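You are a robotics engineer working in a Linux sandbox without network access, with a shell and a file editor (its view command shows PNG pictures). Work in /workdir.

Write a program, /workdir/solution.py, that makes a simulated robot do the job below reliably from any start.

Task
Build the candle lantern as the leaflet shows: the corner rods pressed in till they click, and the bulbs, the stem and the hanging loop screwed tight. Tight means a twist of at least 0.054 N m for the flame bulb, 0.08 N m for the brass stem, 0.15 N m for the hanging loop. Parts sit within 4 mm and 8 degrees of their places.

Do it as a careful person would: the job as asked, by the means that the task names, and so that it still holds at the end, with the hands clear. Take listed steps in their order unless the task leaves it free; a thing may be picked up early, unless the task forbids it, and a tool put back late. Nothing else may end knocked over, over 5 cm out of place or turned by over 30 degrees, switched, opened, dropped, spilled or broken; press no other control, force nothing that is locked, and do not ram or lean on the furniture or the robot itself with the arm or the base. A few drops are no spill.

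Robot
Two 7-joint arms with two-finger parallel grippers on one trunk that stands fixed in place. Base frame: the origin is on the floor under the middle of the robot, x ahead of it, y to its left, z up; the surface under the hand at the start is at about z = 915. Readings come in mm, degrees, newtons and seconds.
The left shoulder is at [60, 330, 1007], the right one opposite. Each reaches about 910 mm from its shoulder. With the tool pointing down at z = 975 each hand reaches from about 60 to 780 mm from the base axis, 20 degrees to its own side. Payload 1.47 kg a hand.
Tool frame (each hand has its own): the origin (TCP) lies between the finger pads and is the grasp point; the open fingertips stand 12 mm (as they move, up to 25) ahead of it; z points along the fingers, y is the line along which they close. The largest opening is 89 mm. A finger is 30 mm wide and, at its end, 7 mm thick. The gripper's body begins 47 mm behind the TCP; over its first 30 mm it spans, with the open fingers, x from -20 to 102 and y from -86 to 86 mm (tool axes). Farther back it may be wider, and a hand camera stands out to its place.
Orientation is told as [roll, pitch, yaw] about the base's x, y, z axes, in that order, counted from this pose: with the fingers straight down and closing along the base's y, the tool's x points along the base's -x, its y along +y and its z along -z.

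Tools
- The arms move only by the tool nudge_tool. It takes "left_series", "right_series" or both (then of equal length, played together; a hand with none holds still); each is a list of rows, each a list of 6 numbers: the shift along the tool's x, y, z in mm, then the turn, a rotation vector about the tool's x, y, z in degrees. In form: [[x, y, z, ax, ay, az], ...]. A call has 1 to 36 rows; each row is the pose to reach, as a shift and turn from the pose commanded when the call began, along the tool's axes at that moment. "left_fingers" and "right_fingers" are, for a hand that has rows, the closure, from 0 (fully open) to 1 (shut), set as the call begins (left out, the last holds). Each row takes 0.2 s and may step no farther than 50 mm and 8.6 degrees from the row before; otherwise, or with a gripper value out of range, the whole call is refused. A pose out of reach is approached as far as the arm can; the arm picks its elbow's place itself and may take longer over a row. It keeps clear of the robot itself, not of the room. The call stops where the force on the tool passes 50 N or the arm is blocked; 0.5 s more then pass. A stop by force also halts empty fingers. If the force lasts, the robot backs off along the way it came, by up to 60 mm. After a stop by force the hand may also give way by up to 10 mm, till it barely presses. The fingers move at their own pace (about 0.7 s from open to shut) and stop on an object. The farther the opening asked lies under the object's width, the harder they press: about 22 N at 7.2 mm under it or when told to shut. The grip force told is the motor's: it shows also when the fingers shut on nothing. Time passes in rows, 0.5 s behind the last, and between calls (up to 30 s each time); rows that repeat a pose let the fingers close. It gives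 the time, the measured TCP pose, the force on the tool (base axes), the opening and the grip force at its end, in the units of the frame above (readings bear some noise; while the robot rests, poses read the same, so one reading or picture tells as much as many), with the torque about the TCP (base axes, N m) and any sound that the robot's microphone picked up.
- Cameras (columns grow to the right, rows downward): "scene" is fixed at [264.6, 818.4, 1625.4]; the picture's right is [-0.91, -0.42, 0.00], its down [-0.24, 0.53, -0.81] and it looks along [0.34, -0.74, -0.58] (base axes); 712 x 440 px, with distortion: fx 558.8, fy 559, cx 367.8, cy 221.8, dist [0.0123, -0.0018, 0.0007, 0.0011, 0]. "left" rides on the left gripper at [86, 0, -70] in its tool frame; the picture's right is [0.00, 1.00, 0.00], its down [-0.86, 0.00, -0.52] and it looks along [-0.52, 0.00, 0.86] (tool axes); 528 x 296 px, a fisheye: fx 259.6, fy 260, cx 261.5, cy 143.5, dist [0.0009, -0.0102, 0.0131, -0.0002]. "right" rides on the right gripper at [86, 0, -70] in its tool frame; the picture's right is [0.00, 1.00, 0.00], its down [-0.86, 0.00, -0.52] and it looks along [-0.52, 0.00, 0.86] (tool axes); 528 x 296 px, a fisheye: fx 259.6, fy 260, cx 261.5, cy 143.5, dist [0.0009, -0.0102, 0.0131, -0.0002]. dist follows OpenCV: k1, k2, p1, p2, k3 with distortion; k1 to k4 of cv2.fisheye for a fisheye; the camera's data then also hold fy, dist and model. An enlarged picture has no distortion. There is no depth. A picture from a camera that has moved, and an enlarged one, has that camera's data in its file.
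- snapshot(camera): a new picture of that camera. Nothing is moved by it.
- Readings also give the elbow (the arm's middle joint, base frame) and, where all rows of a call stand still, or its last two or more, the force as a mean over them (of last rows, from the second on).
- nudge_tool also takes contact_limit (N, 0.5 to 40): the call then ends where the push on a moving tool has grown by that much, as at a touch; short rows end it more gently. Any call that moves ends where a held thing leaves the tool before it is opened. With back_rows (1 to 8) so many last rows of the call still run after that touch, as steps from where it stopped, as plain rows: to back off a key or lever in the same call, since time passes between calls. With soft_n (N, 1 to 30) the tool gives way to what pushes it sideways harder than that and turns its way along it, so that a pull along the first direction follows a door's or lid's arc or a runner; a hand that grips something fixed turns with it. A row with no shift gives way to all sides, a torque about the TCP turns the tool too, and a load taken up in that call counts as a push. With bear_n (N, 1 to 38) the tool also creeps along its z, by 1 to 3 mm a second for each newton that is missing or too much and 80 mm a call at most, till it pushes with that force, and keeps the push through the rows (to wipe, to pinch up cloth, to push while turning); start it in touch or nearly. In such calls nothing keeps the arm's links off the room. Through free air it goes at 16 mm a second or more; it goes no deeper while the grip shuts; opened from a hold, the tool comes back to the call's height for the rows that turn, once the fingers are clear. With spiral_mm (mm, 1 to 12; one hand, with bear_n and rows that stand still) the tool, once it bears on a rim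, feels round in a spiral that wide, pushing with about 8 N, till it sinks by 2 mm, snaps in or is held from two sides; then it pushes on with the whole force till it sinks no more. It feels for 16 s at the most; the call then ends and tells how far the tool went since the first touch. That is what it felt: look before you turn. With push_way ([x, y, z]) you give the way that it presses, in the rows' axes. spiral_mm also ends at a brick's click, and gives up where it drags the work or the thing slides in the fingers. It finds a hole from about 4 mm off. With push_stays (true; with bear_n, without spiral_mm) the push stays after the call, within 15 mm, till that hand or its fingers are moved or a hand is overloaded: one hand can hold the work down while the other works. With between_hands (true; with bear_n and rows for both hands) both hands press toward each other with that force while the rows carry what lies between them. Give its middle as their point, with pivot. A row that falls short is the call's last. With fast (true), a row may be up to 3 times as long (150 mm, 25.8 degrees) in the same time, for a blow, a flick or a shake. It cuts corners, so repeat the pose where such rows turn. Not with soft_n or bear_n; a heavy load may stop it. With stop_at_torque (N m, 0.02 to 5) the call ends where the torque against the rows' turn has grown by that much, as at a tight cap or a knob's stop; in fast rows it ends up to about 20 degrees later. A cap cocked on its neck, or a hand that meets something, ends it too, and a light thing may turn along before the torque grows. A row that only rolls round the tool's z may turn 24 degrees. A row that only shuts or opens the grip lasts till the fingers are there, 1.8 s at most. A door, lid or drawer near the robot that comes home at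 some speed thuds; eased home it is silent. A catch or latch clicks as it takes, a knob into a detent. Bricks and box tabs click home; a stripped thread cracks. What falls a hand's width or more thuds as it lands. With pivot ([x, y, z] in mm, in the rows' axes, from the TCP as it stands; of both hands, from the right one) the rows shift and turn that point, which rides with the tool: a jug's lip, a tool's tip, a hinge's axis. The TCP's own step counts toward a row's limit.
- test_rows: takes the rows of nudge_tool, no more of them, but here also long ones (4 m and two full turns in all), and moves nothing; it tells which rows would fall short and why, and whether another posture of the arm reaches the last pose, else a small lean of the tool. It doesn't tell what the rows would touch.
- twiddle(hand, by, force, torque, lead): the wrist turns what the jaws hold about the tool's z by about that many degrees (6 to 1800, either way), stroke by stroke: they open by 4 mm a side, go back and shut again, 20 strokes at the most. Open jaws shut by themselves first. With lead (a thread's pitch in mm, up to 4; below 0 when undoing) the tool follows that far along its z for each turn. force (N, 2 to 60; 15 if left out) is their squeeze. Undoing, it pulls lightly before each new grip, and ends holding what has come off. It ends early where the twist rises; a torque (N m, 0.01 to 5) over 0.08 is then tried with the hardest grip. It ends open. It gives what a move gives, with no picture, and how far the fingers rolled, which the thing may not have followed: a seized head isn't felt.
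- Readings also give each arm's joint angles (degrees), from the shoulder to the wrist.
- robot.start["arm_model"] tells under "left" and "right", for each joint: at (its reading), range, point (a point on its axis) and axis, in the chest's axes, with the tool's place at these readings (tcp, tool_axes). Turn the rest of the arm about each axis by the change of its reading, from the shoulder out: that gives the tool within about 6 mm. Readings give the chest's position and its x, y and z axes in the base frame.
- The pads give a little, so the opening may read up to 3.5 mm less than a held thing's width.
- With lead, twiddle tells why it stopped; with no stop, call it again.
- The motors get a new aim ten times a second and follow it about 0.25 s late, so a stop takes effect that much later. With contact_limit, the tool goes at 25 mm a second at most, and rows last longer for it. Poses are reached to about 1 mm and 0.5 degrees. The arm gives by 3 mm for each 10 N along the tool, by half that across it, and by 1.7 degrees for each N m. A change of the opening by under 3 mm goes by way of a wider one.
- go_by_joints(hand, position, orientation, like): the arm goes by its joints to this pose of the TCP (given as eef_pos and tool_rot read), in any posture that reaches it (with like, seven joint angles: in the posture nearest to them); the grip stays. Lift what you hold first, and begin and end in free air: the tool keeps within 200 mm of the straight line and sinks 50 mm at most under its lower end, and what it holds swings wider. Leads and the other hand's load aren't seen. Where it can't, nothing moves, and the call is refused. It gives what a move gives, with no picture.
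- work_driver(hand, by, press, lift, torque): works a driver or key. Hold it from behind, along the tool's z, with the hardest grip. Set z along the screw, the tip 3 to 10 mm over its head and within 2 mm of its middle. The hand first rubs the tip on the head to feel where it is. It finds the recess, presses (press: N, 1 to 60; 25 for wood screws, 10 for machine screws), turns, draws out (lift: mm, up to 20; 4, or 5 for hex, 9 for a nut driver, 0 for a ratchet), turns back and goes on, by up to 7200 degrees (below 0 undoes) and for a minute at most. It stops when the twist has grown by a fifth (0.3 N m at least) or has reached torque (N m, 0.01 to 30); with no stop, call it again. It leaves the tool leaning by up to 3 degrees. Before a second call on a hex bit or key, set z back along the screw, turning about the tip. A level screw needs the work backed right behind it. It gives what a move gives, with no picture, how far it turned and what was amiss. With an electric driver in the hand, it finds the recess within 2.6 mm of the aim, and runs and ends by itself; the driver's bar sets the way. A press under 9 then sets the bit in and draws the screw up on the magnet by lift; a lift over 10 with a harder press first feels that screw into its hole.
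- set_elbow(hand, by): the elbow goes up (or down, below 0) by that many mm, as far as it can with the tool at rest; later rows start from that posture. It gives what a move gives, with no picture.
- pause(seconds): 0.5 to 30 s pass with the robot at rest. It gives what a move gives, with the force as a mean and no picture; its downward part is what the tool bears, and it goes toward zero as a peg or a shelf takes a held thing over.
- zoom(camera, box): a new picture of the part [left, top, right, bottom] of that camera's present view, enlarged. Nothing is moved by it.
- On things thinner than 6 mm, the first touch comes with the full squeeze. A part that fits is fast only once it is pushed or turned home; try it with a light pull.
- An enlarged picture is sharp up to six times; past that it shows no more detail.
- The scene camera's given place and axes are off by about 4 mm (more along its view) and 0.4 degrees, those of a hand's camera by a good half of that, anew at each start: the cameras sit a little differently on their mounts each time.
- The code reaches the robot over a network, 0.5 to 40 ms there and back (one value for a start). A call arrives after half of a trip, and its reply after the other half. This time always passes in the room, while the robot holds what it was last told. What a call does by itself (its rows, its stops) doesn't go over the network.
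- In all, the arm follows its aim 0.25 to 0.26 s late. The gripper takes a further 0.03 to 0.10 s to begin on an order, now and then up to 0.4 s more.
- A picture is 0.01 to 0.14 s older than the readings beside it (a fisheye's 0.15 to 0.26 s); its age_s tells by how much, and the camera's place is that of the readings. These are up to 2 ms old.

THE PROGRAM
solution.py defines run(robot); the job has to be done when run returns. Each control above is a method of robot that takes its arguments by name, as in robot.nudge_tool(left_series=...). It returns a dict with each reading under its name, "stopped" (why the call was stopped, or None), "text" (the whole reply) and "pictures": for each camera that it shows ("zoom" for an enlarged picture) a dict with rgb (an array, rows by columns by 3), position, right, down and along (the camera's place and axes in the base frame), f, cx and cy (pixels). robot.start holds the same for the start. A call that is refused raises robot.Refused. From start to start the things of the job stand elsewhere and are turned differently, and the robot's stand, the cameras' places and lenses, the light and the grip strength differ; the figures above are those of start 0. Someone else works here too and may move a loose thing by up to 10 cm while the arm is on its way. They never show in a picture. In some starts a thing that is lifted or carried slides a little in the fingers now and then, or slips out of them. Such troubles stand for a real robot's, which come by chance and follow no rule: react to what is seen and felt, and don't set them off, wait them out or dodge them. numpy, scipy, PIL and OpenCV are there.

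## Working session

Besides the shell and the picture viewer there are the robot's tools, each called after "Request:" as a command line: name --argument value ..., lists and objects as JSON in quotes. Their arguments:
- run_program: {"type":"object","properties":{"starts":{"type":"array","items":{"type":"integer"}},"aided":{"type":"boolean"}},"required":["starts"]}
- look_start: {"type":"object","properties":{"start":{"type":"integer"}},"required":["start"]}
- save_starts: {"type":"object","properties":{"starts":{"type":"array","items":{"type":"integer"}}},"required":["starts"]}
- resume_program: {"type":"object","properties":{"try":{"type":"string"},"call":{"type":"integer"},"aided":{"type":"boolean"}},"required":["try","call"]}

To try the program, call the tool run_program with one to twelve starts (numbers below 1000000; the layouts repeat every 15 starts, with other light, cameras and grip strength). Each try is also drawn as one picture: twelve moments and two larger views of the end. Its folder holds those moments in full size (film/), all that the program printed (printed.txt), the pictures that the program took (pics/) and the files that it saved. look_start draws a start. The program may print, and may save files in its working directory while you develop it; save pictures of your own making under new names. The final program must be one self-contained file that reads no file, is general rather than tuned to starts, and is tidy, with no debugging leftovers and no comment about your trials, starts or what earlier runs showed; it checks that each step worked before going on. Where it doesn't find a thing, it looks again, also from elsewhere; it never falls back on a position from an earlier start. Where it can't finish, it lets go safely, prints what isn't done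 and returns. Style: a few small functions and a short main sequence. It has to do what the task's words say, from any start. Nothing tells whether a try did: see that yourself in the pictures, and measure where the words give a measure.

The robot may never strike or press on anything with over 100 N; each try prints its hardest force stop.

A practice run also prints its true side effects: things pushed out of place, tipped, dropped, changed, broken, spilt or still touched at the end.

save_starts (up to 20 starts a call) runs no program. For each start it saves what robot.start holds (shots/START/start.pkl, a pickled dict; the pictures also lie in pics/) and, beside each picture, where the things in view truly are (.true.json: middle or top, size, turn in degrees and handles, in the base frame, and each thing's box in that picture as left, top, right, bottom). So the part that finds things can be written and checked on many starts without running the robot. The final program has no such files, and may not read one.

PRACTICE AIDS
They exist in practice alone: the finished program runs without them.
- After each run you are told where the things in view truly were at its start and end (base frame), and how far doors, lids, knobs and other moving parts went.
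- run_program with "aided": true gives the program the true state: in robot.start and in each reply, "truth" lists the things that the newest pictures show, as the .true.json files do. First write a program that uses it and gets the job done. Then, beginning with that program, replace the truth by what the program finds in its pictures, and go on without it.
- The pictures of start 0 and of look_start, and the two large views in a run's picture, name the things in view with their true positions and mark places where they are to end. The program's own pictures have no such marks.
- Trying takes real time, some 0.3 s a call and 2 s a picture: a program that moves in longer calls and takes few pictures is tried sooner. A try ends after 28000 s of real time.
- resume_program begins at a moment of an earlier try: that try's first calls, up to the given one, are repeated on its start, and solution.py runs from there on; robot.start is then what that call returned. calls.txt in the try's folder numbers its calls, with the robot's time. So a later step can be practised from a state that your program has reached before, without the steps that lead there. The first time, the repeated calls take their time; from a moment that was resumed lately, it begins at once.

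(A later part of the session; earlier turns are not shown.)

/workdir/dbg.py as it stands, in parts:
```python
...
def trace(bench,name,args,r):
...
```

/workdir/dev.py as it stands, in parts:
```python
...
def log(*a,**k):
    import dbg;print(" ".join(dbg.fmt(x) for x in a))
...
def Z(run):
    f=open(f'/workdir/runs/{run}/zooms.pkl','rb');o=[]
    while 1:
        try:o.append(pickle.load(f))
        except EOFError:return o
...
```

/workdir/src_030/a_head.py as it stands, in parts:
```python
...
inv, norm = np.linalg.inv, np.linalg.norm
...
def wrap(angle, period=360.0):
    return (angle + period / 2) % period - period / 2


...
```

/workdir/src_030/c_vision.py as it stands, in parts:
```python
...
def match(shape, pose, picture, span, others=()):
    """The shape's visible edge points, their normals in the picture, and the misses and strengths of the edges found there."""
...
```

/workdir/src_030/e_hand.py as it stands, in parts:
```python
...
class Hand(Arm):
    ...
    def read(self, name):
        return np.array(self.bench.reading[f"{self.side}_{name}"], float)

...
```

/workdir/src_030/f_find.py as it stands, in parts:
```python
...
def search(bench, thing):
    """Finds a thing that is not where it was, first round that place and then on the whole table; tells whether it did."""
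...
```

```bash
cd /workdir; for s in 49 54 55 57; do echo == $s; grep -n "TESTDROP\|TROUBLE\|inspect\|seen\|left the tool\|set down\|no grip\|at grasp [1-9]" runs/030_start$s/log.txt | cut -c1-220 | head -44; done
```

```text
== 49
17:66 131s set down loop <533.9,348.9,-0.3 y3.3 l0.2> [0.1 0.2 0.6]
33:93 163s TROUBLE the cross slipped out of the fingers
34:99 172s inspect cross <614.6,398.0,0.0 y1.6 l0.0> 43.8 <620.2,398.2,-1.8 y0.6 l0.2> 0.79
40:111 200s TESTDROP cross 0.8 <541.7,170.3,98.4 y0.6 l0.2> [[[536 157 958] 17]]
41:112 202s TROUBLE the cross slipped out of the fingers
42:122 217s seen [[0.78 538 160 0] [0.67 548 148 0] [0.58 532 177 0]]
43:128 228s inspect cross <538.2,160.2,0.0 y29.5 l0.0> 20 <538.5,164.6,13.0 y31.4 l16.8> 0.8
112:302 581s  at grasp 1.1 [-0.6 -0.3 -0.2]
198:492 1059s TESTDROP top 0.8 <505.6,172.8,226.9 y40.1 l0.3> [[[487 160 1015] 28]]
199:493 1060s TROUBLE the top frame slipped out of the fingers
200:503 1075s seen [[0.65 473 150 0] [0.62 542 114 0] [0.6 556 115 0]]
201:509 1087s inspect top frame <472.8,150.5,0.0 y18.0 l0.0> 20 <481.5,151.3,29.0 y18.6 l11.9> 0.28
202:515 1105s inspect top frame <541.5,113.8,0.0 y-17.3 l0.0> 20 <526.7,112.0,3.5 y-16.5 l4.3> 0.29
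203:521 1124s inspect top frame <555.7,114.6,0.0 y-10.2 l0.0> 20 <537.5,114.1,24.6 y-9.8 l14.7> 0.29
204:560 1189s seen [[0.67 539 119 0] [0.65 480 136 0] [0.35 528 126 0]]
205:567 1207s inspect top frame <538.9,118.5,0.0 y-9.8 l0.0> 20 <524.7,111.0,11.1 y-10.0 l9.4> 0.33
206:573 1225s inspect top frame <479.9,136.1,0.0 y24.1 l0.0> 20 <489.4,138.2,47.5 y24.0 l22.7> 0.28
210:578 1238s TROUBLE the top frame is not where it was
211:588 1254s seen [[0.66 467 151 0] [0.66 522 98 0] [0.63 509 110 0]]
212:594 1266s inspect top frame <466.6,151.3,0.0 y24.7 l0.0> 20 <487.1,148.4,56.9 y26.0 l22.9> 0.29
213:602 1286s inspect top frame <521.9,98.0,0.0 y-17.7 l0.0> 20 <525.2,110.0,13.0 y-16.7 l7.3> 0.33
214:608 1304s inspect top frame <509.2,110.5,0.0 y-2.6 l0.0> 20 <518.5,112.9,9.4 y-3.7 l6.3> 0.29
215:645 1365s seen [[0.64 498 137 0] [0.6 509 96 0] [0.6 482 137 0]]
216:652 1386s inspect top frame <498.0,137.3,0.0 y17.2 l0.0> 20 <500.0,141.6,36.1 y17.6 l25.0> 0.29
217:658 1404s inspect top frame <508.9,96.2,0.0 y24.8 l0.0> 20 <496.5,108.3,22.3 y24.3 l0.3> 0.22
218:664 1423s inspect top frame <481.7,136.5,0.0 y23.8 l0.0> 20 <489.1,137.9,42.7 y25.3 l17.3> 0.27
222:666 1436s TROUBLE the top frame is not where it was
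223:674 1448s seen [[0.62 472 150 0] [0.66 520 95 0] [0.66 510 115 0]]
224:680 1460s inspect top frame <510.3,114.9,0.0 y-9.5 l0.0> 20 <521.3,104.9,5.4 y-10.9 l3.0> 0.35
225:686 1479s inspect top frame <519.8,95.5,0.0 y-10.5 l0.0> 20 <521.9,104.1,7.4 y-10.8 l0.6> 0.36
226:692 1497s inspect top frame <471.5,150.0,0.0 y24.2 l0.0> 20 <495.5,147.0,69.0 y27.4 l29.3> 0.27
227:729 1558s seen [[0.65 487 149 0] [0.67 492 138 0] [0.34 534 96 0]]
228:736 1578s inspect top frame <491.6,137.8,0.0 y23.5 l0.0> 20 <493.2,146.1,31.7 y23.4 l13.5> 0.26
229:742 1596s inspect top frame <486.6,149.3,0.0 y23.2 l0.0> 20 <489.4,150.2,59.4 y24.5 l26.1> 0.36
233:744 1611s TROUBLE the top frame is not where it was
234:752 1623s seen [[0.66 522 98 0] [0.63 471 150 0] [0.65 510 115 0]]
235:758 1635s inspect top frame <521.9,97.8,0.0 y-18.1 l0.0> 20 <528.7,108.2,4.0 y-17.5 l1.7> 0.3
236:764 1654s inspect top frame <509.5,115.2,0.0 y-9.7 l0.0> 20 <522.4,114.3,3.0 y-11.3 l1.6> 0.36
237:770 1673s inspect top frame <471.2,150.0,0.0 y24.1 l0.0> 20 <492.1,152.3,61.4 y26.1 l26.5> 0.37
238:813 1740s seen [[0.73 540 118 0] [0.65 480 136 0] [0.35 528 126 0]]
239:820 1758s inspect top frame <539.6,118.3,0.0 y-10.5 l0.0> 20 <528.7,105.9,16.3 y-11.6 l12.6> 0.34
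240:826 1776s inspect top frame <479.9,136.0,0.0 y23.7 l0.0> 20 <489.0,137.8,48.0 y23.4 l23.0> 0.28
244:830 1789s TROUBLE the top frame is not where it was
245:840 1807s seen [[0.7 522 98 0] [0.65 466 151 0] [0.59 555 114 0]]
== 54
15:63 130s set down base <479.9,-25.7,1.6 y-29.4 l0.1> [-0.3 0.1 -11.3]
22:83 160s set down rosette <349.9,175.5,0.2 y11.9 l0.4> [0.8 -0.2 0.2]
29:101 191s set down loop <360.3,344.4,-0.2 y35.0 l0.1> [-0.2 -0.5 -0.6]
37:114 211s TESTDROP spacer 0.8 <516.2,8.5,95.2 y2.6 l0.2> [[[504 7 938] 90]]
38:115 212s TROUBLE the spacer slipped out of the fingers
39:125 228s seen [[0.72 505 6 0] [1.2 504 8 90]]
40:129 238s inspect spacer <513.6,12.8,20.4 y-152.0 l90.0> 20 <513.5,12.7,22.0 y56.8 l90.4> 0.91
44:135 251s  at grasp 3.3 [0.6 -0.4 0.5]
46:141 261s set down spacer <535.3,355.2,14.2 y-165.7 l90.1> [1.1 0.7 0.4]
137:344 707s  at grasp 1.5 [0.2 1 -0.4]
175:431 880s  at grasp 1.3 [0.2 0.8 -0.9]
196:475 932s TESTDROP stem 0.5 <563.3,-193.4,96.6 y-7.3 l0.2> []
197:476 933s TROUBLE the stem slipped out of the fingers
198:484 947s seen [[0.9 569 -196 0] [0.62 478 -75 0] [0.55 441 -251 0] [0.95 443 -322 90] [0.27 630 -300 90] [0.26 635 -271 90]]
199:488 958s inspect stem <440.7,-230.4,1.3 y-88.8 l90.0> 20 <450.5,-219.5,19.4 y88.4 l98.0> 0.46
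200:492 969s inspect stem <569.0,-195.5,0.0 y0.3 l0.0> 20 <563.3,-194.7,-0.3 y-0.9 l3.5> 0.88
206:503 986s TROUBLE the stem slipped out of the fingers
207:509 995s inspect stem <564.1,-193.7,0.4 y-5.2 l3.4> 44.1 <570.7,-194.6,-0.5 y-3.7 l0.4> 0.89
== 55
13:57 124s  at grasp 1.2 [0.2 0.1 0.4]
15:64 135s set down base <390.5,150.9,0.9 y89.3 l0.3> [0.4 0.2 -12.3]
22:80 161s set down rosette <410.5,-84.5,0.1 y-133.1 l0.3> [-0.2 0.6 0.4]
37:104 197s  at grasp 1.8 [0.6 -0.7 1]
49:128 233s TESTDROP sleeve 0.5 <464.7,34.5,116.3 y-3.9 l0.0> [[[790 -2 937] 0] [[253 279 11] 90] [[493 -363 937] 0] [[454 -44 937] 0]]
50:129 234s TROUBLE the sleeve slipped out of the fingers
51:144 257s seen [[1.36 455 -44 0] [0.59 409 162 0] [0.49 338 96 0] [0.95 432 98 90] [0.54 433 116 90] [0.9 339 111 90]]
52:149 273s inspect sleeve <455.0,-44.1,0.0 y0.2 l0.0> 20 <454.5,-43.4,0.3 y0.1 l0.3> 0.94
63:175 310s TROUBLE the sleeve is not where it was
64:185 331s seen [[0.56 350 80 0] [0.5 361 82 90] [0.63 392 78 90]]
65:196 348s inspect sleeve <413.7,78.3,11.8 y-179.8 l90.0> 20 <421.4,82.7,5.1 y95.9 l89.9> 0.58
86:242 431s TROUBLE no hand can take the sleeve to its place
87:255 455s seen [[0.59 350 130 0] [0.32 374 175 0] [0.48 429 122 0] [0.49 275 206 90] [0.31 362 168 90] [0.71 342 133 90]]
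88:263 470s inspect sleeve <319.8,133.4,11.7 y-1.3 l90.0> 20 <329.7,144.9,25.4 y-85.8 l90.0> 0.34
89:271 482s inspect sleeve <350.4,130.4,0.0 y-0.5 l0.0> 20 <339.4,132.9,0.5 y-0.8 l23.6> 0.37
90:324 553s seen [[0.73 456 89 0] [0.76 300 -446 0] [0.67 285 -435 0] [0.84 274 -430 90] [0.32 372 95 90] [0.88 384 -426 90]]
91:328 577s inspect sleeve <361.6,-426.0,15.5 y-0.1 l90.0> 20 <346.6,-411.4,36.7 y-177.1 l113.5> 0.37
92:332 585s inspect sleeve <251.9,-430.0,11.3 y-0.6 l90.0> 20 <235.4,-432.9,9.7 y-172.7 l93.0> 0.34
93:336 593s inspect sleeve <300.1,-446.4,0.0 y2.5 l0.0> 20 <314.2,-443.0,-0.5 y4.8 l20.5> 0.25
94:345 606s inspect sleeve <456.0,88.6,0.0 y-3.2 l0.0> 20 <454.7,92.9,-7.3 y-3.2 l11.5> 0.33
95:352 620s inspect sleeve <284.9,-435.1,0.0 y-2.9 l0.0> 20 <298.0,-428.9,6.3 y-4.2 l5.4> 0.31
97:417 725s inspect sleeve <340.2,214.4,6.9 y-90.3 l90.0> 20 <339.2,212.9,0.7 y-95.2 l88.0> 0.69
100:417 725s TROUBLE no hand can take the sleeve to its place
101:430 752s seen [[0.6 364 97 0] [0.56 337 105 0] [0.58 309 155 0] [0.36 341 96 90] [0.33 329 196 90] [0.67 324 123 90]]
102:438 767s inspect sleeve <324.2,145.4,11.2 y-90.7 l90.0> 20 <309.6,138.5,21.4 y2.4 l90.1> 0.47
103:446 779s inspect sleeve <364.4,97.4,0.0 y-0.6 l0.0> 20 <359.4,97.4,12.6 y-0.6 l35.6> 0.31
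104:454 792s inspect sleeve <308.7,155.5,0.0 y0.6 l0.0> 20 <317.3,142.7,5.7 y1.1 l4.2> 0.41
105:462 804s inspect sleeve <337.1,105.1,0.0 y0.7 l0.0> 20 <344.4,90.6,8.6 y0.9 l10.4> 0.25
106:517 876s seen [[0.66 326 141 0] [0.3 382 170 0] [0.66 458 87 0] [0.34 442 85 90] [0.9 399 -428 90] [0.64 373 70 90]]
107:521 900s inspect sleeve <376.8,-428.3,15.3 y0.0 l90.0> 20 <370.6,-441.3,38.8 y-174.6 l106.0> 0.22
108:530 914s inspect sleeve <326.0,141.0,0.0 y-0.3 l0.0> 20 <330.1,141.6,6.9 y-2.4 l18.6> 0.38
109:538 926s inspect sleeve <458.1,86.7,0.0 y-0.4 l0.0> 20 <455.4,87.0,-8.1 y-0.2 l3.1> 0.29
110:546 937s inspect sleeve <394.8,70.1,12.1 y179.5 l90.0> 20 <390.0,61.5,10.1 y-132.9 l89.4> 0.41
112:616 1045s inspect sleeve <442.4,214.4,6.0 y-89.2 l90.0> 20 <456.0,218.7,2.8 y87.8 l90.7> 0.67
115:616 1045s TROUBLE no hand can take the sleeve to its place
116:629 1071s seen [[0.67 367 161 0] [0.52 346 200 0] [0.64 381 126 0] [0.7 462 184 90] [0.68 428 220 90] [0.67 370 110 90]]
117:637 1085s inspect sleeve <462.7,162.0,11.7 y92.4 l90.0> 20 <459.2,157.3,5.3 y-73.7 l96.8> 0.52
118:645 1097s inspect sleeve <449.9,218.3,6.7 y176.3 l90.0> 20 <440.4,217.2,2.9 y174.1 l73.8> 0.48
119:653 1109s inspect sleeve <368.9,87.7,10.4 y86.3 l90.0> 20 <385.6,91.5,6.1 y84.2 l88.9> 0.38
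120:661 1121s inspect sleeve <366.7,160.9,0.0 y-0.1 l0.0> 20 <371.4,147.5,15.5 y-0.1 l23.2> 0.33
121:669 1133s inspect sleeve <381.0,125.6,0.0 y0.6 l0.0> 20 <388.7,128.6,5.7 y-0.2 l0.2> 0.32
122:728 1208s seen [[0.79 366 141 0] [0.71 457 88 0] [0.86 458 136 0] [0.53 426 91 90] [0.28 345 95 90] [0.27 335 195 90]]
123:737 1242s inspect sleeve <458.3,136.4,0.0 y1.2 l0.0> 20 <451.2,145.4,22.9 y0.2 l10.1> 0.3
124:745 1254s inspect sleeve <366.3,140.6,0.0 y0.5 l0.0> 20 <376.6,148.6,0.5 y0.5 l12.8> 0.38
== 57
16:56 123s set down rosette <535.4,334.9,-0.1 y14.8 l0.1> [0.3 0.8 0.5]
33:85 163s TESTDROP cross 0.7 <559.1,180.0,97.3 y-19.9 l0.1> [[[555 203 946] 7]]
34:86 164s TROUBLE the cross slipped out of the fingers
35:96 179s seen [[1.04 554 202 0] [0.54 543 175 0] [0.51 553 135 0]]
36:100 189s inspect cross <554.2,202.3,0.0 y-38.3 l0.0> 20 <552.5,200.1,0.9 y-38.6 l7.1> 0.8
56:141 251s  at grasp 1.2 [-0.7 0 -1.1]
93:236 437s  at grasp 1.2 [-0.9 -0.5 -0.1]
196:474 1033s  at grasp 1.5 [-0.5 -1.2 0.1]
197:477 1036s no grip 17.8 0.1 [0.8 0.56 1.52]
198:478 1037s TROUBLE the fingers did not close on the top frame
202:481 1042s TROUBLE the top frame is not where it was
203:488 1057s seen [[1.22 415 426 0] [0.41 347 413 0] [0.42 288 390 0]]
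204:492 1068s inspect top frame <415.3,426.2,0.0 y15.9 l0.0> 20 <415.7,426.0,-0.4 y15.8 l0.0> 0.63
211:506 1097s TESTDROP top 0.7 <487.4,194.6,227.8 y16.0 l0.3> [[[502 223 967] 18]]
212:507 1098s TROUBLE the top frame slipped out of the fingers
213:521 1115s seen [[0.72 508 220 0] [0.69 517 77 0] [0.59 510 111 0]]
214:529 1130s inspect top frame <507.6,219.8,0.0 y18.0 l0.0> 20 <505.8,213.6,23.2 y19.6 l18.5> 0.58
```

```bash
cd /workdir; python3 - <<'EOF'
import glob,re
for f in sorted(glob.glob('runs/02[6789]*/log.txt')+glob.glob('runs/03*/log.txt')):
    o=[];test=False;took=''
    for l in open(f):
        if ' took ' in l: test=False;took=l.split()
        if 'TESTDROP' in l: test=True
        m=re.search(r' load ([a-z ]+) \[(\S+) (\S+) (\S+) (\S+) (\S+) (\S+)\] (\S+)',l)
        if m and not test and (abs(float(m[4]))>2 or abs(float(m[2]))>2.5 or abs(float(m[6]))>3): o.append(f'{m[1]}({m[2]},{m[4]},sw{m[6]})')
        if 'slipped out' in l and not test: o.append('OUT:'+l.split()[4])
    print(f.split('/')[1],' '.join(o))
EOF
```

```text
026_start69 sleeve(0.1,-2.9,sw-0.08) loop(-4.16,5.41,sw0.56)
026_start70 
026_start71 loop(-2.87,4.21,sw0.38)
026_start72 
026_start73 
026_start74 
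026_start78 bulb(2.38,0.73,sw-8.09)
026_start81 
027_start105 rod(1.58,-2.18,sw0.39) rod(-0.94,0.49,sw-8.1)
027_start107 rod(1.52,-2.76,sw0.59) rosette(-1.2,1.11,sw3.21)
027_start108 bulb(2.94,-0.2,sw-0.43)
027_start111 
027_start113 rod(-0.5,-13.3,sw-0.95)
027_start114 cross(0.14,-6.83,sw0.28) loop(0.03,-5.06,sw-0.44)
027_start115 
027_start118 bulb(-3.09,9.6,sw-7.84)
028_start120 cross(0.03,-5.25,sw0.15) OUT:cross
028_start121 
028_start122 
028_start123 
028_start124 
028_start125 
028_start126 
028_start127 cross(0.19,-4.2,sw0.47)
029_start45 OUT:spacer
029_start46 
029_start47 
029_start48 cross(-1.02,2.64,sw-0.07) bulb(2.75,0.14,sw0.39)
029_start49 
029_start50 stem(1.26,-2.18,sw0.42) OUT:top
029_start51 top frame(-0.16,-2.56,sw0.28)
029_start52 
030_start49 OUT:cross
030_start53 OUT:top
030_start54 cross(-0.08,-2.25,sw0.35) sleeve(-0.54,2.33,sw0.45) OUT:stem
030_start55 
030_start56 
030_start57 
030_start58 loop(0.02,-3.99,sw-0.26)
030_start59 loop(-0,-2.53,sw0.08)
```

```bash
cd /workdir; sed -n 190,204p runs/030_start57/log.txt | cut -c1-200; sed -n '470,479p' runs/030_start57/trace.txt | cut -c1-330; echo; sed -n 26,36p runs/030_start49/log.txt | cut -c1-200;  grep -E "^(9[0-4]) " runs/030_start49/trace.txt | cut -c1-360; grep -E "^(50[0-3]) " runs/030_start54/trace.txt | cut -c1-360
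```

```text
468 993s    ! twiddle fingers rolled: 1240.0 | strokes: 8
469 1026s    ! twiddle fingers rolled: 206.0 | strokes: 4 | stopped: the twist at the wrist rose to the torque asked for
469 1026s tight stem True 1446
470 1027s room top frame 31.9 268.7
470 1027s plan top frame 31.9 left 0 0 <404.6,339.1,0.0 y17.5 l0.0>
472 1030s locate top frame <405.4,339.6,0.0 y17.5 l0.0> 0.64 [0.84 0.53]
474 1033s  at grasp 1.5 [-0.5 -1.2 0.1]
477 1036s no grip 17.8 0.1 [0.8 0.56 1.52]
478 1037s TROUBLE the fingers did not close on the top frame
479 1038s room top frame 31.9 268.8
479 1038s plan top frame 31.8 left 270 0 <405.4,339.6,0.0 y17.5 l0.0>
481 1042s locate top frame <403.6,350.7,0.0 y23.7 l0.0> 0.1 [-1.77 11]
481 1042s TROUBLE the top frame is not where it was
488 1057s seen [[1.22 415 426 0] [0.41 347 413 0] [0.42 288 390 0]]
492 1068s inspect top frame <415.3,426.2,0.0 y15.9 l0.0> 20 <415.7,426.0,-0.4 y15.8 l0.0> 0.63
470 1026.7 nudge_tool left rows=3 {} p=[513.7, 94.2, 1175.7] r=[0.0, 0.4, -177.6] F=[0.4, -0.4, -0.6] M=[0.0, 0.03, 0.0] o=22.1 g=0.0 J=[17.0, 12.0, 13.1, 67.7, -3.0, 100.2, 31.7] 
471 1030.2 nudge_tool left rows=12 {'left_fingers': 0.31955922865013775} p=[403.7, 340.0, 1027.6] r=[-0.1, 0.0, -162.5] F=[0.9, -0.4, 0.8] M=[0.01, 0.02, 0.01] o=59.8 g=0.1 J=[2.0, -26.3, -2.9, 132.0, -1.4, 74.3, 17.2] 
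472 1030.2 zoom left rows=0 {'camera': 'left', 'box': [99, 0, 427, 296]} p=[403.7, 340.0, 1027.6] r=[-0.1, 0.0, -162.5] F=[0.9, -0.4, 0.8] M=[0.01, 0.02, 0.01] o=59.8 g=0.1 J=[2.0, -26.3, -2.9, 132.0, -1.4, 74.3, 17.2] 
473 1031.8 nudge_tool left rows=1 {'left_fingers': 0.5476744186046512} p=[405.8, 339.5, 1005.9] r=[-0.1, 0.0, -162.5] F=[0.4, 0.2, -1.1] M=[0.0, 0.0, -0.01] o=40.1 g=0.0 J=[1.9, -25.5, -2.9, 135.0, -1.4, 70.6, 17.2] 
474 1032.9 nudge_tool left rows=3 {'contact_limit': 5} p=[404.6, 338.5, 994.1] r=[-0.1, 0.0, -162.5] F=[-0.5, -1.2, 0.1] M=[0.01, 0.02, 0.01] o=40.1 g=0.0 J=[1.9, -25.4, -2.9, 136.9, -1.4, 68.6, 17.4] 
475 1033.6 nudge_tool left rows=1 {} p=[406.1, 340.2, 993.1] r=[-0.1, 0.0, -162.5] F=[0.2, -0.4, 0.6] M=[0.02, 0.03, 0.02] o=40.1 g=0.1 J=[1.9, -25.1, -3.0, 136.7, -1.5, 68.4, 17.2] 
476 1034.3 nudge_tool left rows=1 {} p=[406.1, 340.1, 994.1] r=[-0.1, 0.0, -162.5] F=[0.2, -0.5, 0.3] M=[0.03, 0.01, 0.02] o=40.1 g=0.1 J=[1.9, -25.1, -3.0, 136.6, -1.5, 68.5, 17.2] 
477 1035.5 nudge_tool left rows=2 {'left_fingers': 0.7927027027027027} p=[406.2, 340.2, 994.1] r=[0.4, -0.2, -162.5] F=[0.2, -0.4, -0.5] M=[0.04, 0.0, 0.01] o=17.8 g=0.1 J=[1.9, -25.1, -3.3, 136.6, -1.1, 68.6, 16.8] 
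478 1036.6 nudge_tool left rows=2 {'left_fingers': 0.5476744186046512} p=[406.2, 340.2, 994.1] r=[0.4, -0.2, -162.5] F=[0.2, -0.6, -0.4] M=[-0.01, -0.02, 0.0] o=40.2 g=0.1 J=[1.9, -25.1, -3.3, 136.6, -1.1, 68.6, 16.8] 
479 1037.7 nudge_tool left rows=3 {} p=[406.8, 339.3, 1044.9] r=[0.4, -0.1, -162.5] F=[-0.4, 0.4, 0.0] M=[0.01, 0.0, -0.02] o=40.2 g=0.1 J=[1.9, -25.9, -3.0, 128.9, -0.9, 77.0, 16.9] 

83 151s  down [0.7 -0.57 0.51] [0.3 0.2 0.8]
86 153s check spacer [-0.73 -0.59 -0 -0.1 -0.03 -0.05] 0.99
86 153s room cross 28.9 298.6
86 153s plan cross 28.9 left 0 0 <616.0,397.8,0.0 y1.7 l0.0>
88 156s locate cross <614.6,398.0,0.0 y1.6 l0.0> 0.78 [-1.42 0.15]
91 161s  at grasp 0.2 [1.5 -0.1 -0.3]
92 162s took cross left 0 o 25.9 g 24.5 [0.37 -0.1 41.9]
93 163s TROUBLE the cross slipped out of the fingers
99 172s inspect cross <614.6,398.0,0.0 y1.6 l0.0> 43.8 <620.2,398.2,-1.8 y0.6 l0.2> 0.79
100 184s room cross 28.9 300.4
100 184s plan cross 28.9 left 0 0 <620.2,398.2,0.0 y0.6 l0.0>
90 158.7 nudge_tool left rows=1 {} p=[614.4, 398.2, 999.9] r=[-0.2, 0.1, -178.2] F=[-0.9, 0.7, -0.1] M=[0.02, 0.04, 0.04] o=35.2 g=0.0 J=[-7.0, 16.1, 0.1, 91.1, -0.2, 72.7, -5.1] 
91 161.0 nudge_tool left rows=9 {'contact_limit': 5} p=[615.1, 398.5, 955.8] r=[0.2, -0.1, -178.6] F=[1.5, -0.1, -0.3] M=[-0.02, 0.02, -0.07] o=35.2 g=0.0 J=[-7.2, 17.7, 0.1, 96.1, 0.2, 66.3, -5.8] 
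92 162.1 nudge_tool left rows=2 {'left_fingers': 0.8143243243243243} p=[614.3, 398.0, 956.9] r=[0.2, -0.1, -178.6] F=[-1.3, -0.3, 2.3] M=[0.02, 0.01, 0.03] o=25.9 g=24.5 J=[-7.1, 17.5, 0.1, 96.2, 0.1, 66.4, -5.7] 
93 163.4 nudge_tool left rows=4 {} p=[614.4, 396.9, 1000.7] r=[0.2, 0.0, -178.6] F=[0.6, 0.0, -0.7] M=[-0.01, -0.02, 0.0] o=16.4 g=0.0 J=[-7.0, 16.3, 0.1, 90.7, 0.2, 73.1, -5.7] 
94 164.5 nudge_tool left rows=2 {'left_fingers': 0.594186046511628} p=[614.4, 396.9, 1000.6] r=[0.2, 0.0, -178.6] F=[0.2, -0.4, 0.8] M=[0.03, -0.02, 0.01] o=36.5 g=0.1 J=[-7.1, 16.3, 0.1, 90.7, 0.2, 73.1, -5.7] 
500 982.8 nudge_tool right rows=1 {} p=[570.5, -196.1, 1061.4] r=[-0.5, -3.3, 179.1] F=[-0.2, 0.3, -0.1] M=[-0.01, -0.03, 0.02] o=30.0 g=0.0 J=[15.9, 12.6, -2.1, 85.2, 1.8, 85.3, 14.6] 
501 983.5 nudge_tool right rows=1 {} p=[570.7, -196.2, 1061.9] r=[-1.0, -3.4, 179.6] F=[-0.2, -0.3, -0.3] M=[0.0, -0.01, 0.05] o=30.0 g=0.0 J=[15.7, 12.7, -2.1, 85.0, 2.2, 85.5, 13.8] 
502 984.6 nudge_tool right rows=2 {'right_fingers': 0.952755905511811} p=[570.7, -196.2, 1061.9] r=[-1.0, -3.4, 179.1] F=[-0.1, 0.7, 0.7] M=[-0.01, -0.01, 0.02] o=14.0 g=25.7 J=[15.7, 12.7, -2.2, 85.0, 2.3, 85.4, 14.3] 
503 985.9 nudge_tool right rows=4 {} p=[570.0, -195.5, 1106.0] r=[-1.0, -3.5, 179.1] F=[0.1, -0.6, -1.1] M=[0.01, 0.0, -0.01] o=5.6 g=5.4 J=[15.6, 14.2, -2.0, 75.7, 2.3, 93.2, 14.6] 
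```

```bash
cd /workdir; python3 - <<'EOF'
import glob,re,ast,collections
import numpy as np
W=collections.defaultdict(list)
for d in sorted(glob.glob('runs/02[89]*')+glob.glob('runs/03*')):
    T={}
    for l in open(d+'/trace.txt'):
        n=int(l.split()[0]);T[n]=l
    for l in open(d+'/log.txt'):
        m=re.match(r'(\d+) \d+s took ([a-z ]+?) (left|right)',l)
        if m:
            n=int(m[1])
            for k in (1,2):
                if n+k in T: W[m[2]].append(ast.literal_eval(re.search(r' F=(\[.*?\])',T[n+k])[1])[2])
for k,v in W.items(): print(k,len(v),np.round(np.median(v),2))
EOF
for r in 030_start53:739 029_start50:481 028_start127:480 029_start45:73 028_start120:98; do d=${r%:*}; n=${r#*:}; echo $d; awk -v n=$n '$1>=n-2 && $1<=n+9' runs/$d/trace.txt | grep -v zoom | sed 's/J=\[[^]]*\]//' | cut -c1-290 | head -9; done
```

```text
base 30 -12.25
spacer 60 -0.8
cross 64 -2.9
rosette 54 -0.6
sleeve 170 -0.1
bulb 160 -0.2
rod 158 -0.4
stem 46 -0.9
top frame 58 -2.05
loop 60 -0.5
030_start53
737 1677.8 nudge_tool left rows=1 {} p=[440.6, 511.8, 1004.6] r=[0.0, 0.0, -116.3] F=[-0.1, -0.1, 0.4] M=[0.02, 0.01, 0.03] o=40.0 g=0.1  
738 1679.0 nudge_tool left rows=3 {'contact_limit': 5} p=[440.6, 511.9, 992.6] r=[0.0, 0.0, -116.2] F=[-0.5, -0.4, 0.0] M=[-0.01, 0.0, -0.01] o=40.0 g=0.1  
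739 1680.1 nudge_tool left rows=2 {'left_fingers': 0.7927027027027027} p=[440.5, 511.9, 992.5] r=[0.0, 0.0, -115.9] F=[0.2, 0.6, -0.6] M=[-0.04, -0.05, -0.01] o=28.2 g=26.5  
740 1681.4 nudge_tool left rows=4 {} p=[440.7, 512.1, 1037.6] r=[0.0, -0.1, -115.9] F=[-0.6, -0.2, -1.4] M=[-0.01, -0.03, -0.02] o=28.2 g=26.8  
741 1684.7 nudge_tool left rows=20 {} p=[506.6, 278.9, 1231.8] r=[-0.1, 0.5, 172.2] F=[-0.5, -1.4, 0.0] M=[0.11, -0.06, 0.01] o=18.1 g=0.0  heard: thud | stopped in row 13 (left hand): the held thing left the tool; the commanded pose is now the measured one
742 1685.8 nudge_tool left rows=2 {'left_fingers': 0.5709302325581396} p=[506.5, 281.5, 1229.9] r=[-0.1, 0.1, 172.2] F=[0.3, -0.5, 0.6] M=[0.01, 0.02, -0.02] o=38.0 g=0.1  
743 1686.9 nudge_tool left rows=3 {} p=[507.1, 281.6, 1280.7] r=[-0.1, 0.2, 172.2] F=[-0.2, -0.6, 1.1] M=[-0.01, 0.01, 0.03] o=38.0 g=0.1  
744 1690.7 nudge_tool left rows=16 {'left_fingers': 0.0} p=[476.6, 405.7, 1215.3] r=[0.1, 0.1, -76.5] F=[0.2, 1.0, -0.5] M=[0.0, 0.02, 0.05] o=88.4 g=0.0  
746 1694.5 nudge_tool left rows=16 {'left_fingers': 0.0} p=[593.3, 269.1, 1251.5] r=[0.1, 10.1, 173.6] F=[-0.5, -0.2, 0.5] M=[0.01, -0.01, 0.01] o=88.4 g=0.1  
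029_start50
479 1070.3 nudge_tool left rows=1 {'left_fingers': 0.5011627906976744} p=[501.6, 367.8, 1004.7] r=[0.1, 0.1, -177.1] F=[0.6, 1.0, 0.5] M=[-0.01, 0.01, -0.01] o=44.0 g=0.0  
480 1071.4 nudge_tool left rows=3 {'contact_limit': 5} p=[501.5, 368.1, 992.2] r=[0.1, 0.0, -177.1] F=[0.1, -0.2, 0.3] M=[-0.03, 0.01, 0.01] o=44.0 g=0.1  
481 1072.7 nudge_tool left rows=2 {'left_fingers': 0.7927027027027027} p=[501.4, 368.1, 992.3] r=[0.1, 0.0, -177.1] F=[-1.2, -0.5, -0.1] M=[-0.06, -0.07, -0.02] o=28.2 g=26.3  
482 1074.2 nudge_tool left rows=4 {} p=[500.9, 367.0, 1038.8] r=[0.1, 0.1, -177.1] F=[-0.9, -0.3, 0.2] M=[-0.01, 0.0, 0.02] o=18.1 g=0.1  
483 1075.2 nudge_tool left rows=3 {} p=[501.2, 367.9, 1060.0] r=[0.1, 0.3, -177.1] F=[0.2, 0.3, 1.2] M=[-0.02, -0.05, -0.03] o=18.1 g=0.1  stopped in row 3 (left hand): the held thing left the tool; the commanded pose is now the measured one
484 1077.0 nudge_tool left rows=3 {'left_fingers': 0.31955922865013775} p=[501.2, 367.8, 1026.6] r=[0.1, -0.4, -177.1] F=[0.8, 0.5, -0.8] M=[-0.01, 0.02, -0.03] o=60.4 g=0.1  
486 1078.1 nudge_tool left rows=1 {'left_fingers': 0.5011627906976744} p=[499.5, 364.0, 1005.0] r=[0.1, 0.1, -176.6] F=[0.1, 0.1, 0.4] M=[0.03, 0.0, 0.0] o=44.4 g=0.1  
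487 1079.2 nudge_tool left rows=3 {'contact_limit': 5} p=[499.5, 363.8, 992.9] r=[0.1, 0.1, -176.6] F=[-0.4, -0.6, -0.6] M=[0.01, 0.01, 0.02] o=44.4 g=0.1  
488 1080.3 nudge_tool left rows=2 {'left_fingers': 0.7927027027027027} p=[499.5, 364.8, 992.9] r=[0.1, 0.1, -176.6] F=[-0.8, -0.2, 1.4] M=[-0.11, 0.01, -0.1] o=27.8 g=25.5  
028_start127
478 1026.0 nudge_tool left rows=1 {} p=[451.7, 347.5, 992.4] r=[0.2, 0.1, 163.7] F=[0.4, -0.2, -0.4] M=[0.02, 0.02, 0.02] o=44.1 g=0.0  
479 1026.7 nudge_tool left rows=1 {} p=[451.7, 347.3, 992.3] r=[-0.3, 0.0, 163.7] F=[0.0, 0.0, 0.5] M=[-0.01, 0.01, -0.01] o=44.1 g=0.0  
480 1028.0 nudge_tool left rows=2 {'left_fingers': 0.7927027027027027} p=[451.5, 347.3, 993.4] r=[-0.3, 0.0, 163.7] F=[-0.5, 0.4, 0.0] M=[-0.09, 0.03, 0.01] o=28.0 g=24.4  
481 1029.4 nudge_tool left rows=4 {} p=[451.6, 348.3, 1036.9] r=[-0.3, 0.1, 163.7] F=[-0.8, 0.3, -3.4] M=[-0.01, 0.0, -0.02] o=28.0 g=24.4  
482 1031.3 nudge_tool left rows=14 {} p=[475.3, 217.5, 1176.6] r=[-0.2, 1.2, 140.5] F=[-0.3, -1.9, 0.4] M=[0.2, -0.06, 0.02] o=18.0 g=0.1  stopped in row 7 (left hand): the held thing left the tool; the commanded pose is now the measured one
483 1032.5 nudge_tool left rows=3 {} p=[476.3, 221.3, 1224.7] r=[-0.2, 1.2, 140.9] F=[-0.9, 0.4, -0.5] M=[0.01, 0.02, 0.01] o=18.0 g=0.1  
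484 1035.6 nudge_tool left rows=8 {'left_fingers': 0.31955922865013775} p=[449.1, 348.9, 1029.2] r=[0.1, 0.0, 163.8] F=[0.2, 0.1, 0.3] M=[0.04, 0.0, 0.01] o=60.2 g=0.1  
486 1037.1 nudge_tool left rows=3 {} p=[449.7, 347.6, 1079.7] r=[0.1, 0.1, 163.8] F=[-0.3, 0.1, -0.3] M=[0.0, 0.01, 0.04] o=60.2 g=0.1  
487 1041.5 nudge_tool left rows=19 {'left_fingers': 0.0} p=[408.0, 450.5, 1180.4] r=[-0.1, 0.0, -67.4] F=[-0.1, 0.4, -0.3] M=[-0.02, 0.01, -0.03] o=88.8 g=0.1  
029_start45
71 148.8 nudge_tool left rows=1 {} p=[585.4, 245.7, 944.9] r=[-0.1, 0.2, -149.1] F=[0.6, -0.1, 0.1] M=[0.0, 0.0, -0.02] o=45.5 g=0.0  
72 149.6 nudge_tool left rows=1 {} p=[586.5, 246.3, 945.1] r=[-0.1, -0.2, -149.5] F=[0.9, -0.9, 0.0] M=[-0.03, -0.01, -0.01] o=45.5 g=0.1  
73 150.7 nudge_tool left rows=2 {'left_fingers': 0.7818918918918919} p=[586.8, 245.5, 944.9] r=[-0.1, -0.2, -149.5] F=[0.7, -0.6, -0.8] M=[0.0, -0.01, -0.01] o=29.0 g=25.0  
74 152.0 nudge_tool left rows=4 {} p=[587.6, 245.9, 990.7] r=[-0.1, -0.2, -149.5] F=[0.5, 0.8, -0.9] M=[0.0, 0.0, -0.04] o=29.0 g=24.8  
75 155.5 nudge_tool left rows=14 {} p=[535.2, 125.9, 1036.9] r=[-0.3, -0.3, 125.5] F=[-0.6, 0.4, 0.1] M=[0.01, 0.01, -0.02] o=19.7 g=0.0  stopped in row 14 (left hand): the held thing left the tool; the commanded pose is now the measured one
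76 156.6 nudge_tool left rows=2 {'left_fingers': 0.5593023255813954} p=[535.1, 125.8, 1036.9] r=[-0.3, -0.3, 125.5] F=[0.7, 0.3, 0.0] M=[0.01, -0.01, 0.01] o=38.8 g=0.0  
77 157.7 nudge_tool left rows=3 {} p=[535.1, 125.5, 1086.6] r=[-0.3, -0.3, 125.5] F=[-0.4, 0.4, -1.2] M=[-0.02, -0.01, 0.0] o=38.8 g=0.1  
78 160.9 nudge_tool left rows=13 {'left_fingers': 0.0} p=[560.0, 141.4, 1085.8] r=[0.0, -0.1, -148.1] F=[-0.1, -0.2, 0.1] M=[0.0, 0.01, -0.01] o=88.7 g=0.1  
80 164.7 nudge_tool left rows=16 {'left_fingers': 0.0} p=[539.8, 109.6, 1067.5] r=[-0.1, -0.2, 102.0] F=[0.1, -0.2, -0.7] M=[0.0, -0.02, -0.01] o=88.7 g=0.1  
028_start120
96 181.1 nudge_tool left rows=1 {} p=[677.0, 362.1, 1003.4] r=[-0.2, 0.0, 162.6] F=[-0.7, 0.7, 0.4] M=[0.02, -0.03, -0.01] o=35.1 g=0.1  
97 183.6 nudge_tool left rows=10 {'contact_limit': 5} p=[677.0, 362.1, 957.7] r=[0.3, -0.1, 162.6] F=[0.5, -0.2, -0.8] M=[-0.01, 0.03, 0.0] o=35.1 g=0.2  
98 184.7 nudge_tool left rows=2 {'left_fingers': 0.8143243243243243} p=[676.9, 362.1, 957.7] r=[0.3, -0.1, 162.6] F=[-0.3, -0.6, 0.6] M=[-0.02, -0.02, 0.0] o=26.1 g=20.2  
99 186.0 nudge_tool left rows=4 {} p=[676.3, 362.1, 1003.0] r=[0.4, -0.1, 162.6] F=[-0.4, 0.6, -2.7] M=[0.0, 0.01, -0.03] o=26.1 g=20.3  
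100 188.6 nudge_tool left rows=10 {} p=[533.3, 126.4, 1049.8] r=[0.1, -0.4, 126.7] F=[-0.4, -0.2, -2.7] M=[0.03, 0.0, 0.0] o=26.1 g=19.9  
103 190.7 nudge_tool left rows=1 {} p=[535.6, 122.8, 1036.7] r=[0.1, -0.4, 126.7] F=[-0.7, 0.5, -2.8] M=[0.0, 0.0, 0.0] o=26.1 g=20.1  
104 191.4 nudge_tool left rows=1 {} p=[535.7, 122.9, 1036.8] r=[0.1, -0.4, 126.8] F=[0.5, 0.9, -3.6] M=[-0.03, -0.03, 0.0] o=26.1 g=20.2  
105 192.1 nudge_tool left rows=1 {} p=[535.7, 123.2, 1036.8] r=[0.3, 0.3, 126.8] F=[0.8, -0.9, -2.6] M=[0.0, -0.01, -0.01] o=26.1 g=20.5  
106 193.4 nudge_tool left rows=1 {} p=[535.6, 124.4, 1039.1] r=[0.1, -0.4, 126.4] F=[0.5, 1.2, 0.2] M=[-0.02, 0.01, 0.0] o=16.8 g=0.1  stopped in row 1 (left hand): the held thing left the tool; the commanded pose is now the measured one
```

```bash
cd /workdir; sed -n '154,163p;210,254p' runs/030_start58/log.txt | cut -c1-200
```

```text
463 933s plan rod 30.8 right 60 0 <636.3,-258.8,7.5 y0.1 l0.0>
466 942s locate rod <635.9,-257.9,7.5 y1.6 l0.5> 0.84 [-0.45 0.91]
470 947s  at grasp -1.4 [0 0.1 -0.1]
472 949s took rod right 0 o 12.1 g 20.9 [-0.57 0.73 124.7]
475 954s TESTDROP rod lift <636.1,-259.1,53.4 y1.5 l0.6> [[[635 -108 1004] 0] [[635 -158 1004] 0] [[635 -208 1004] 0]]
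480 959s load rod [2.17 -0.03 -4.59 0.45 0.17 -0.01] 0.25 <419.7,-28.9,52.7 y-17.7 l1.3>
480 959s host base <486.0,35.5,0.0 y-3.0 l0.0> 0.83 [-0.17 0.7 -0.12] local [0.13 0.01] 0.8
481 961s    ! nudge_tool stopped in row 2 (right hand): the held thing left the tool; the commanded pose is now the measured one
481 961s TROUBLE the rod slipped out of the fingers
487 970s inspect rod <417.0,-27.8,14.7 y-17.7 l0.0> 20 <436.0,-52.7,10.6 y-13.9 l29.3> 0.25
807 1620s inspect rod <629.8,-151.7,0.0 y8.3 l0.0> 20 <635.5,-159.9,8.4 y9.9 l0.5> 0.86
807 1620s plan rod 28.1 right 60 0 <635.5,-159.9,8.4 y9.9 l0.5>
809 1627s locate rod <635.4,-158.4,8.4 y8.4 l0.4> 0.82 [-0.1 1.52]
813 1632s  at grasp -1 [-0.9 0.3 0.2]
816 1635s took rod right 0 o 12 g 18.4 [0.69 1.04 126]
821 1640s load rod [0.69 -0.09 -0.35 0.19 0.58 0] 0.93 <547.9,-32.8,54.2 y-33.0 l0.8>
821 1640s host base <486.0,34.9,0.0 y-2.7 l0.0> 0.8 [-0.12 -0.62 0.2] local [-0.03 0.02] 0.8
825 1646s  down [-0.79 -0.06 0.64] [0.6 -0.1 0]
828 1648s check rod [0.84 -0.19 -1.77 0.21 -0.13 0.08] 0.93
828 1648s plan rod 30.8 right 60 0 <636.3,-208.8,7.5 y0.1 l0.0>
830 1652s locate rod <635.9,-207.0,7.5 y0.3 l0.8> 0.83 [-0.4 1.8]
834 1657s  at grasp -0.8 [0.2 -0.6 0.3]
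836 1659s took rod right 0 o 12 g 21 [-0.54 -0.27 125]
843 1666s load rod [0.43 -0.09 0.43 -0.1 -0.27 -0.01] 0.94 <417.7,-26.6,54.7 y-18.0 l0.3>
843 1666s host base <485.9,35.6,0.0 y-2.8 l0.0> 0.81 [-0.08 0.66 -0.09] local [0.24 -0.03] 0.79
847 1671s  down [-1.3 -0.71 0.23] [-1.4 -2.2 0.4]
850 1674s check rod [-0.05 0.5 -0.13 -0.09 0.42 -0.13] 0.94
850 1674s plan rod 30.6 right 60 0 <636.2,-158.8,7.5 y0.1 l0.0>
852 1677s locate rod <639.6,-152.0,7.5 y1.3 l0.9> 0.13 [3.37 6.84]
852 1677s TROUBLE the rod is not where it was
861 1691s seen [[0.92 558 -40 0] [0.85 547 -43 0] [0.67 505 -32 0] [0.84 669 -189 90] [0.8 669 -211 90] [0.83 670 -173 90]]
867 1704s inspect rod <558.1,-39.9,0.0 y0.5 l0.0> 20 <548.1,-35.3,14.9 y0.2 l0.4> 0.9
867 1704s plan rod 30.4 right 15 0 <636.2,-108.8,7.5 y0.1 l0.0>
869 1710s locate rod <635.6,-108.7,7.5 y-0.8 l0.3> 0.83 [-0.54 0.17]
873 1715s  at grasp 0.7 [-0.2 -0.2 0.4]
876 1718s took rod right 0 o 11.6 g 20.1 [-0.06 0.75 125.6]
883 1724s load rod [0.73 -0.03 0.32 0.26 0.3 0.01] 0.92 <424.3,105.9,55.1 y27.4 l0.6>
883 1724s host base <486.5,35.2,0.0 y-2.9 l0.0> 0.74 [0.32 -0.35 -0.08] local [0.14 -0.02] 0.78
885 1728s  down [-0.87 0.1 0.11] [-1.8 0.2 -1.3]
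888 1731s check rod [-0.11 0.59 -1.16 -0.29 0.15 -0.05] 0.92
888 1731s room rod 27.9 110.7
888 1731s plan rod 27.9 left 345 0 <548.1,-35.3,14.9 y0.2 l0.4>
891 1741s locate rod <548.0,-34.7,14.9 y6.0 l0.4> 0.78 [-0.18 0.65]
895 1746s  at grasp 0.4 [0.5 -0.4 -0.7]
898 1749s took rod left 0 o 12 g 20.6 [0.78 -0.48 124.5]
899 1750s    ! nudge_tool heard: pop
903 1753s load rod [-0.32 -0 0.08 0.16 0.15 0] 0.96 <556.3,97.0,53.0 y-3.2 l0.3>
903 1753s host base <485.6,34.8,0.0 y-3.3 l0.0> 0.76 [-0.94 -0.47 -0.35] local [0.01 -0] 0.72
906 1758s  down [-0.21 0.3 0.57] [0.9 -0.2 0.1]
909 1760s check rod [-0.16 0.11 1.12 -0.07 -0.21 0] 0.92
909 1760s room stem 31.8 380.4
909 1760s plan stem 31.8 right 45 0 <636.4,-308.8,7.5 y0.1 l0.0>
912 1768s locate stem <635.2,-308.5,7.5 y0.8 l0.6> 0.83 [-1.19 0.33]
917 1774s  at grasp 0.8 [0.2 1 -0.2]
920 1777s took stem right 0 o 14.1 g 21.8 [-0.18 -1.33 148]
```

View /workdir/runs/030_start58/film.png

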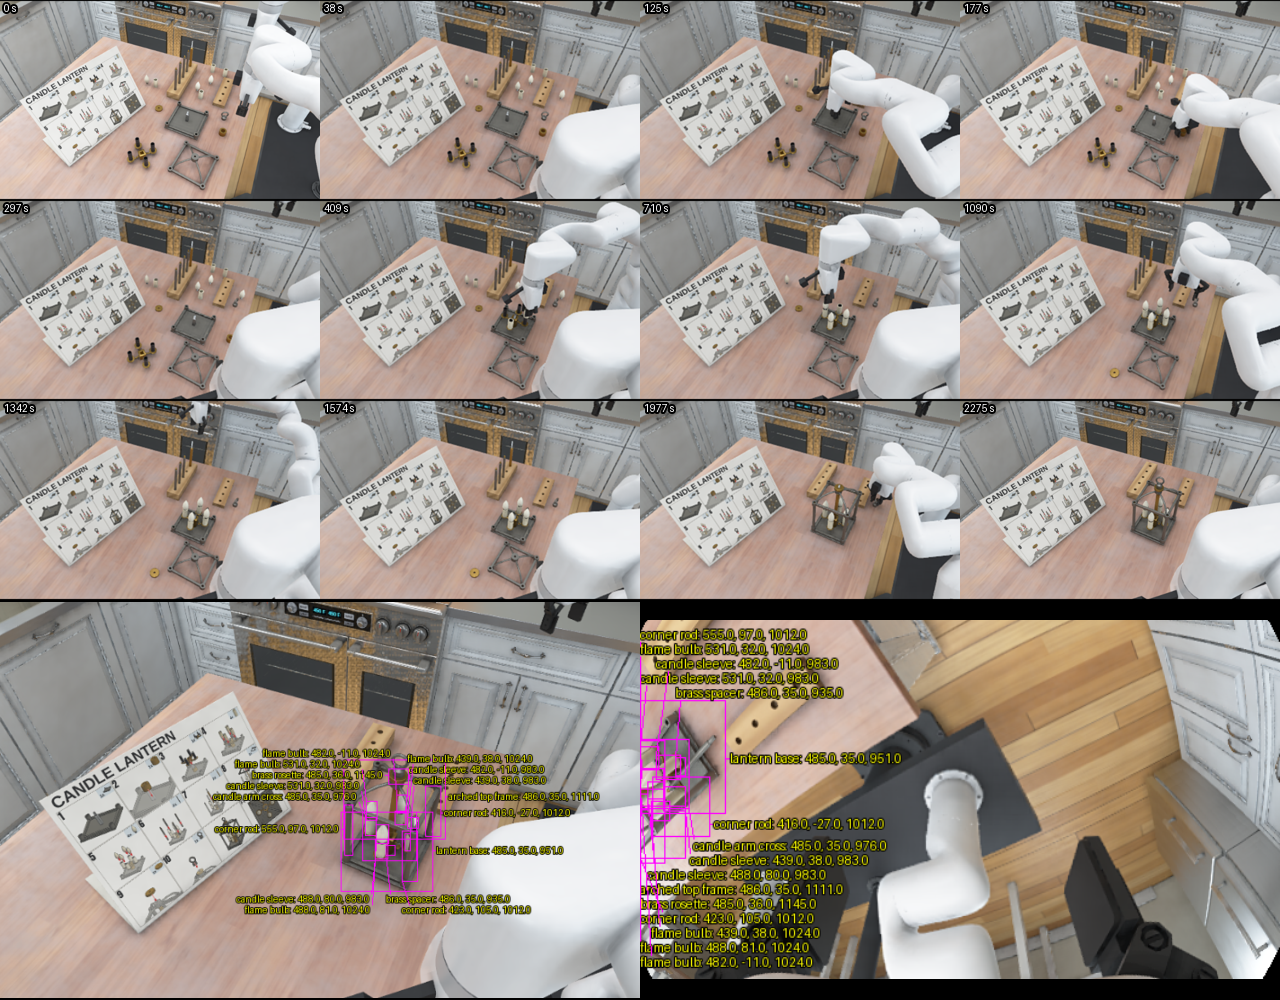

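```bash
cd /workdir; for d in runs/028* runs/030*; do echo "$(basename $d) $(grep -h ' skew' $d/log.txt | awk '{printf "%s ",$4}')"; done; python3 - <<'EOF'
from dev import *
for d in sorted(glob.glob('runs/030*')):
    zs=Z(os.path.basename(d));o=[];last=None
    for z in zs:
        tr=z[5] or []
        b=[t for t in tr if t['name'].endswith('base')];c=[t for t in tr if t['name'].endswith('cross')]
        if b and c and norm(np.subtract(b[0]['centre'],c[0]['centre'])[:2])<5:
            s=wrap(c[0]['turn']-b[0]['turn'],90) if 'turn' in c[0] else None
            n=[n for n,p in z[7]]
            if s!=last: o.append((z[0],s));last=s
    print(d,o)
print(tr[0])
EOF
```

```text
028_start120 
028_start121 -3.1 -0.3 
028_start122 -3.4 0.1 
028_start123 -3.4 -0.2 
028_start124 -4.6 0 
028_start125 -2.7 -0.2 
028_start126 -1.6 
028_start127 -1.6 
030_start49 -3.3 0.1 
030_start53 -3.8 -0.1 
030_start54 -3 -0.2 
030_start55 
030_start56 -3.6 -0.1 
030_start57 -2.9 -0.1 
030_start58 -2.3 -0.4 
030_start59 -4.6 -0.1 
runs/030_start49 []
runs/030_start53 []
runs/030_start54 []
runs/030_start55 []
runs/030_start56 []
runs/030_start57 []
runs/030_start58 []
runs/030_start59 []
{'name': 'lantern base', 'centre': [484.0, 35.0, 951.0], 'size': [152.0, 152.0, 71.0], 'yaw': -92.0, 'tilt': 0, 'foot_top_z': [915.0, 986.0]}
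```

```bash
cd /workdir; python3 - <<'EOF'
from dev import *
for d in sorted(glob.glob('runs/030*')):
    zs=Z(os.path.basename(d));o=[];last=None
    for z in zs:
        tr=z[5] or []
        b=[t for t in tr if t['name'].endswith('base')];c=[t for t in tr if t['name'].endswith('cross')]
        if b and c and norm(np.subtract(b[0]['centre'],c[0]['centre'])[:2])<5:
            s=wrap(c[0]['yaw']-b[0]['yaw'],90)
            if s!=last: o.append((z[0],int(s)))
            last=s
    L=open(d+'/log.txt').read()
    print(d,o,'skew at',re.findall(r'(\d+) \d+s skew',L),'stem',re.findall(r'(\d+) \d+s (?:took|tight) stem',L))
EOF
```

```text
runs/030_start49 [(139, 0), (168, 1), (189, 0), (209, 1), (229, 0), (254, 1), (268, -1), (299, -3), (317, -2), (326, -1), (343, -2), (352, -3), (363, 0), (497, -3)] skew at ['352', '363'] stem ['454', '480']
runs/030_start53 [(149, 0), (209, 1), (244, 0), (252, -2), (295, -3), (304, -4), (320, -3), (333, -4), (345, 0), (745, 1), (762, 4), (786, -3)] skew at ['333', '345'] stem ['710', '730']
runs/030_start54 [(172, -1), (179, 0), (197, -1), (218, 0), (234, -2), (279, -4), (300, -5), (341, -2), (371, -4), (383, -1), (406, 0), (464, -1)] skew at ['371', '383'] stem ['471', '502', '518', '538']
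runs/030_start55 [(109, 0), (171, -1), (242, -2)] skew at [] stem []
runs/030_start56 [(142, 0), (189, 1), (210, 0), (231, 1), (270, -1), (306, -2), (326, -3), (335, -4), (364, -3), (377, 0)] skew at ['364', '377'] stem ['465', '496']
runs/030_start57 [(112, 0), (137, -1), (192, 0), (221, -1), (233, -4), (250, -5), (263, -1), (295, -4), (326, -3), (337, 0), (513, -2), (544, -3)] skew at ['326', '337'] stem ['429', '469']
runs/030_start58 [(214, 0), (235, -1), (254, -3), (276, -2), (353, -3), (364, -1), (394, -2), (418, -1), (429, -2), (444, 0), (485, -1), (828, 0), (888, -1)] skew at ['429', '444'] stem ['920', '949']
runs/030_start59 [(86, 0), (130, 1), (153, 2), (172, 1), (197, 0), (209, -2), (226, -3), (237, -4), (263, -3), (291, -5), (302, 0)] skew at ['291', '302'] stem ['427', '462', '489']
```

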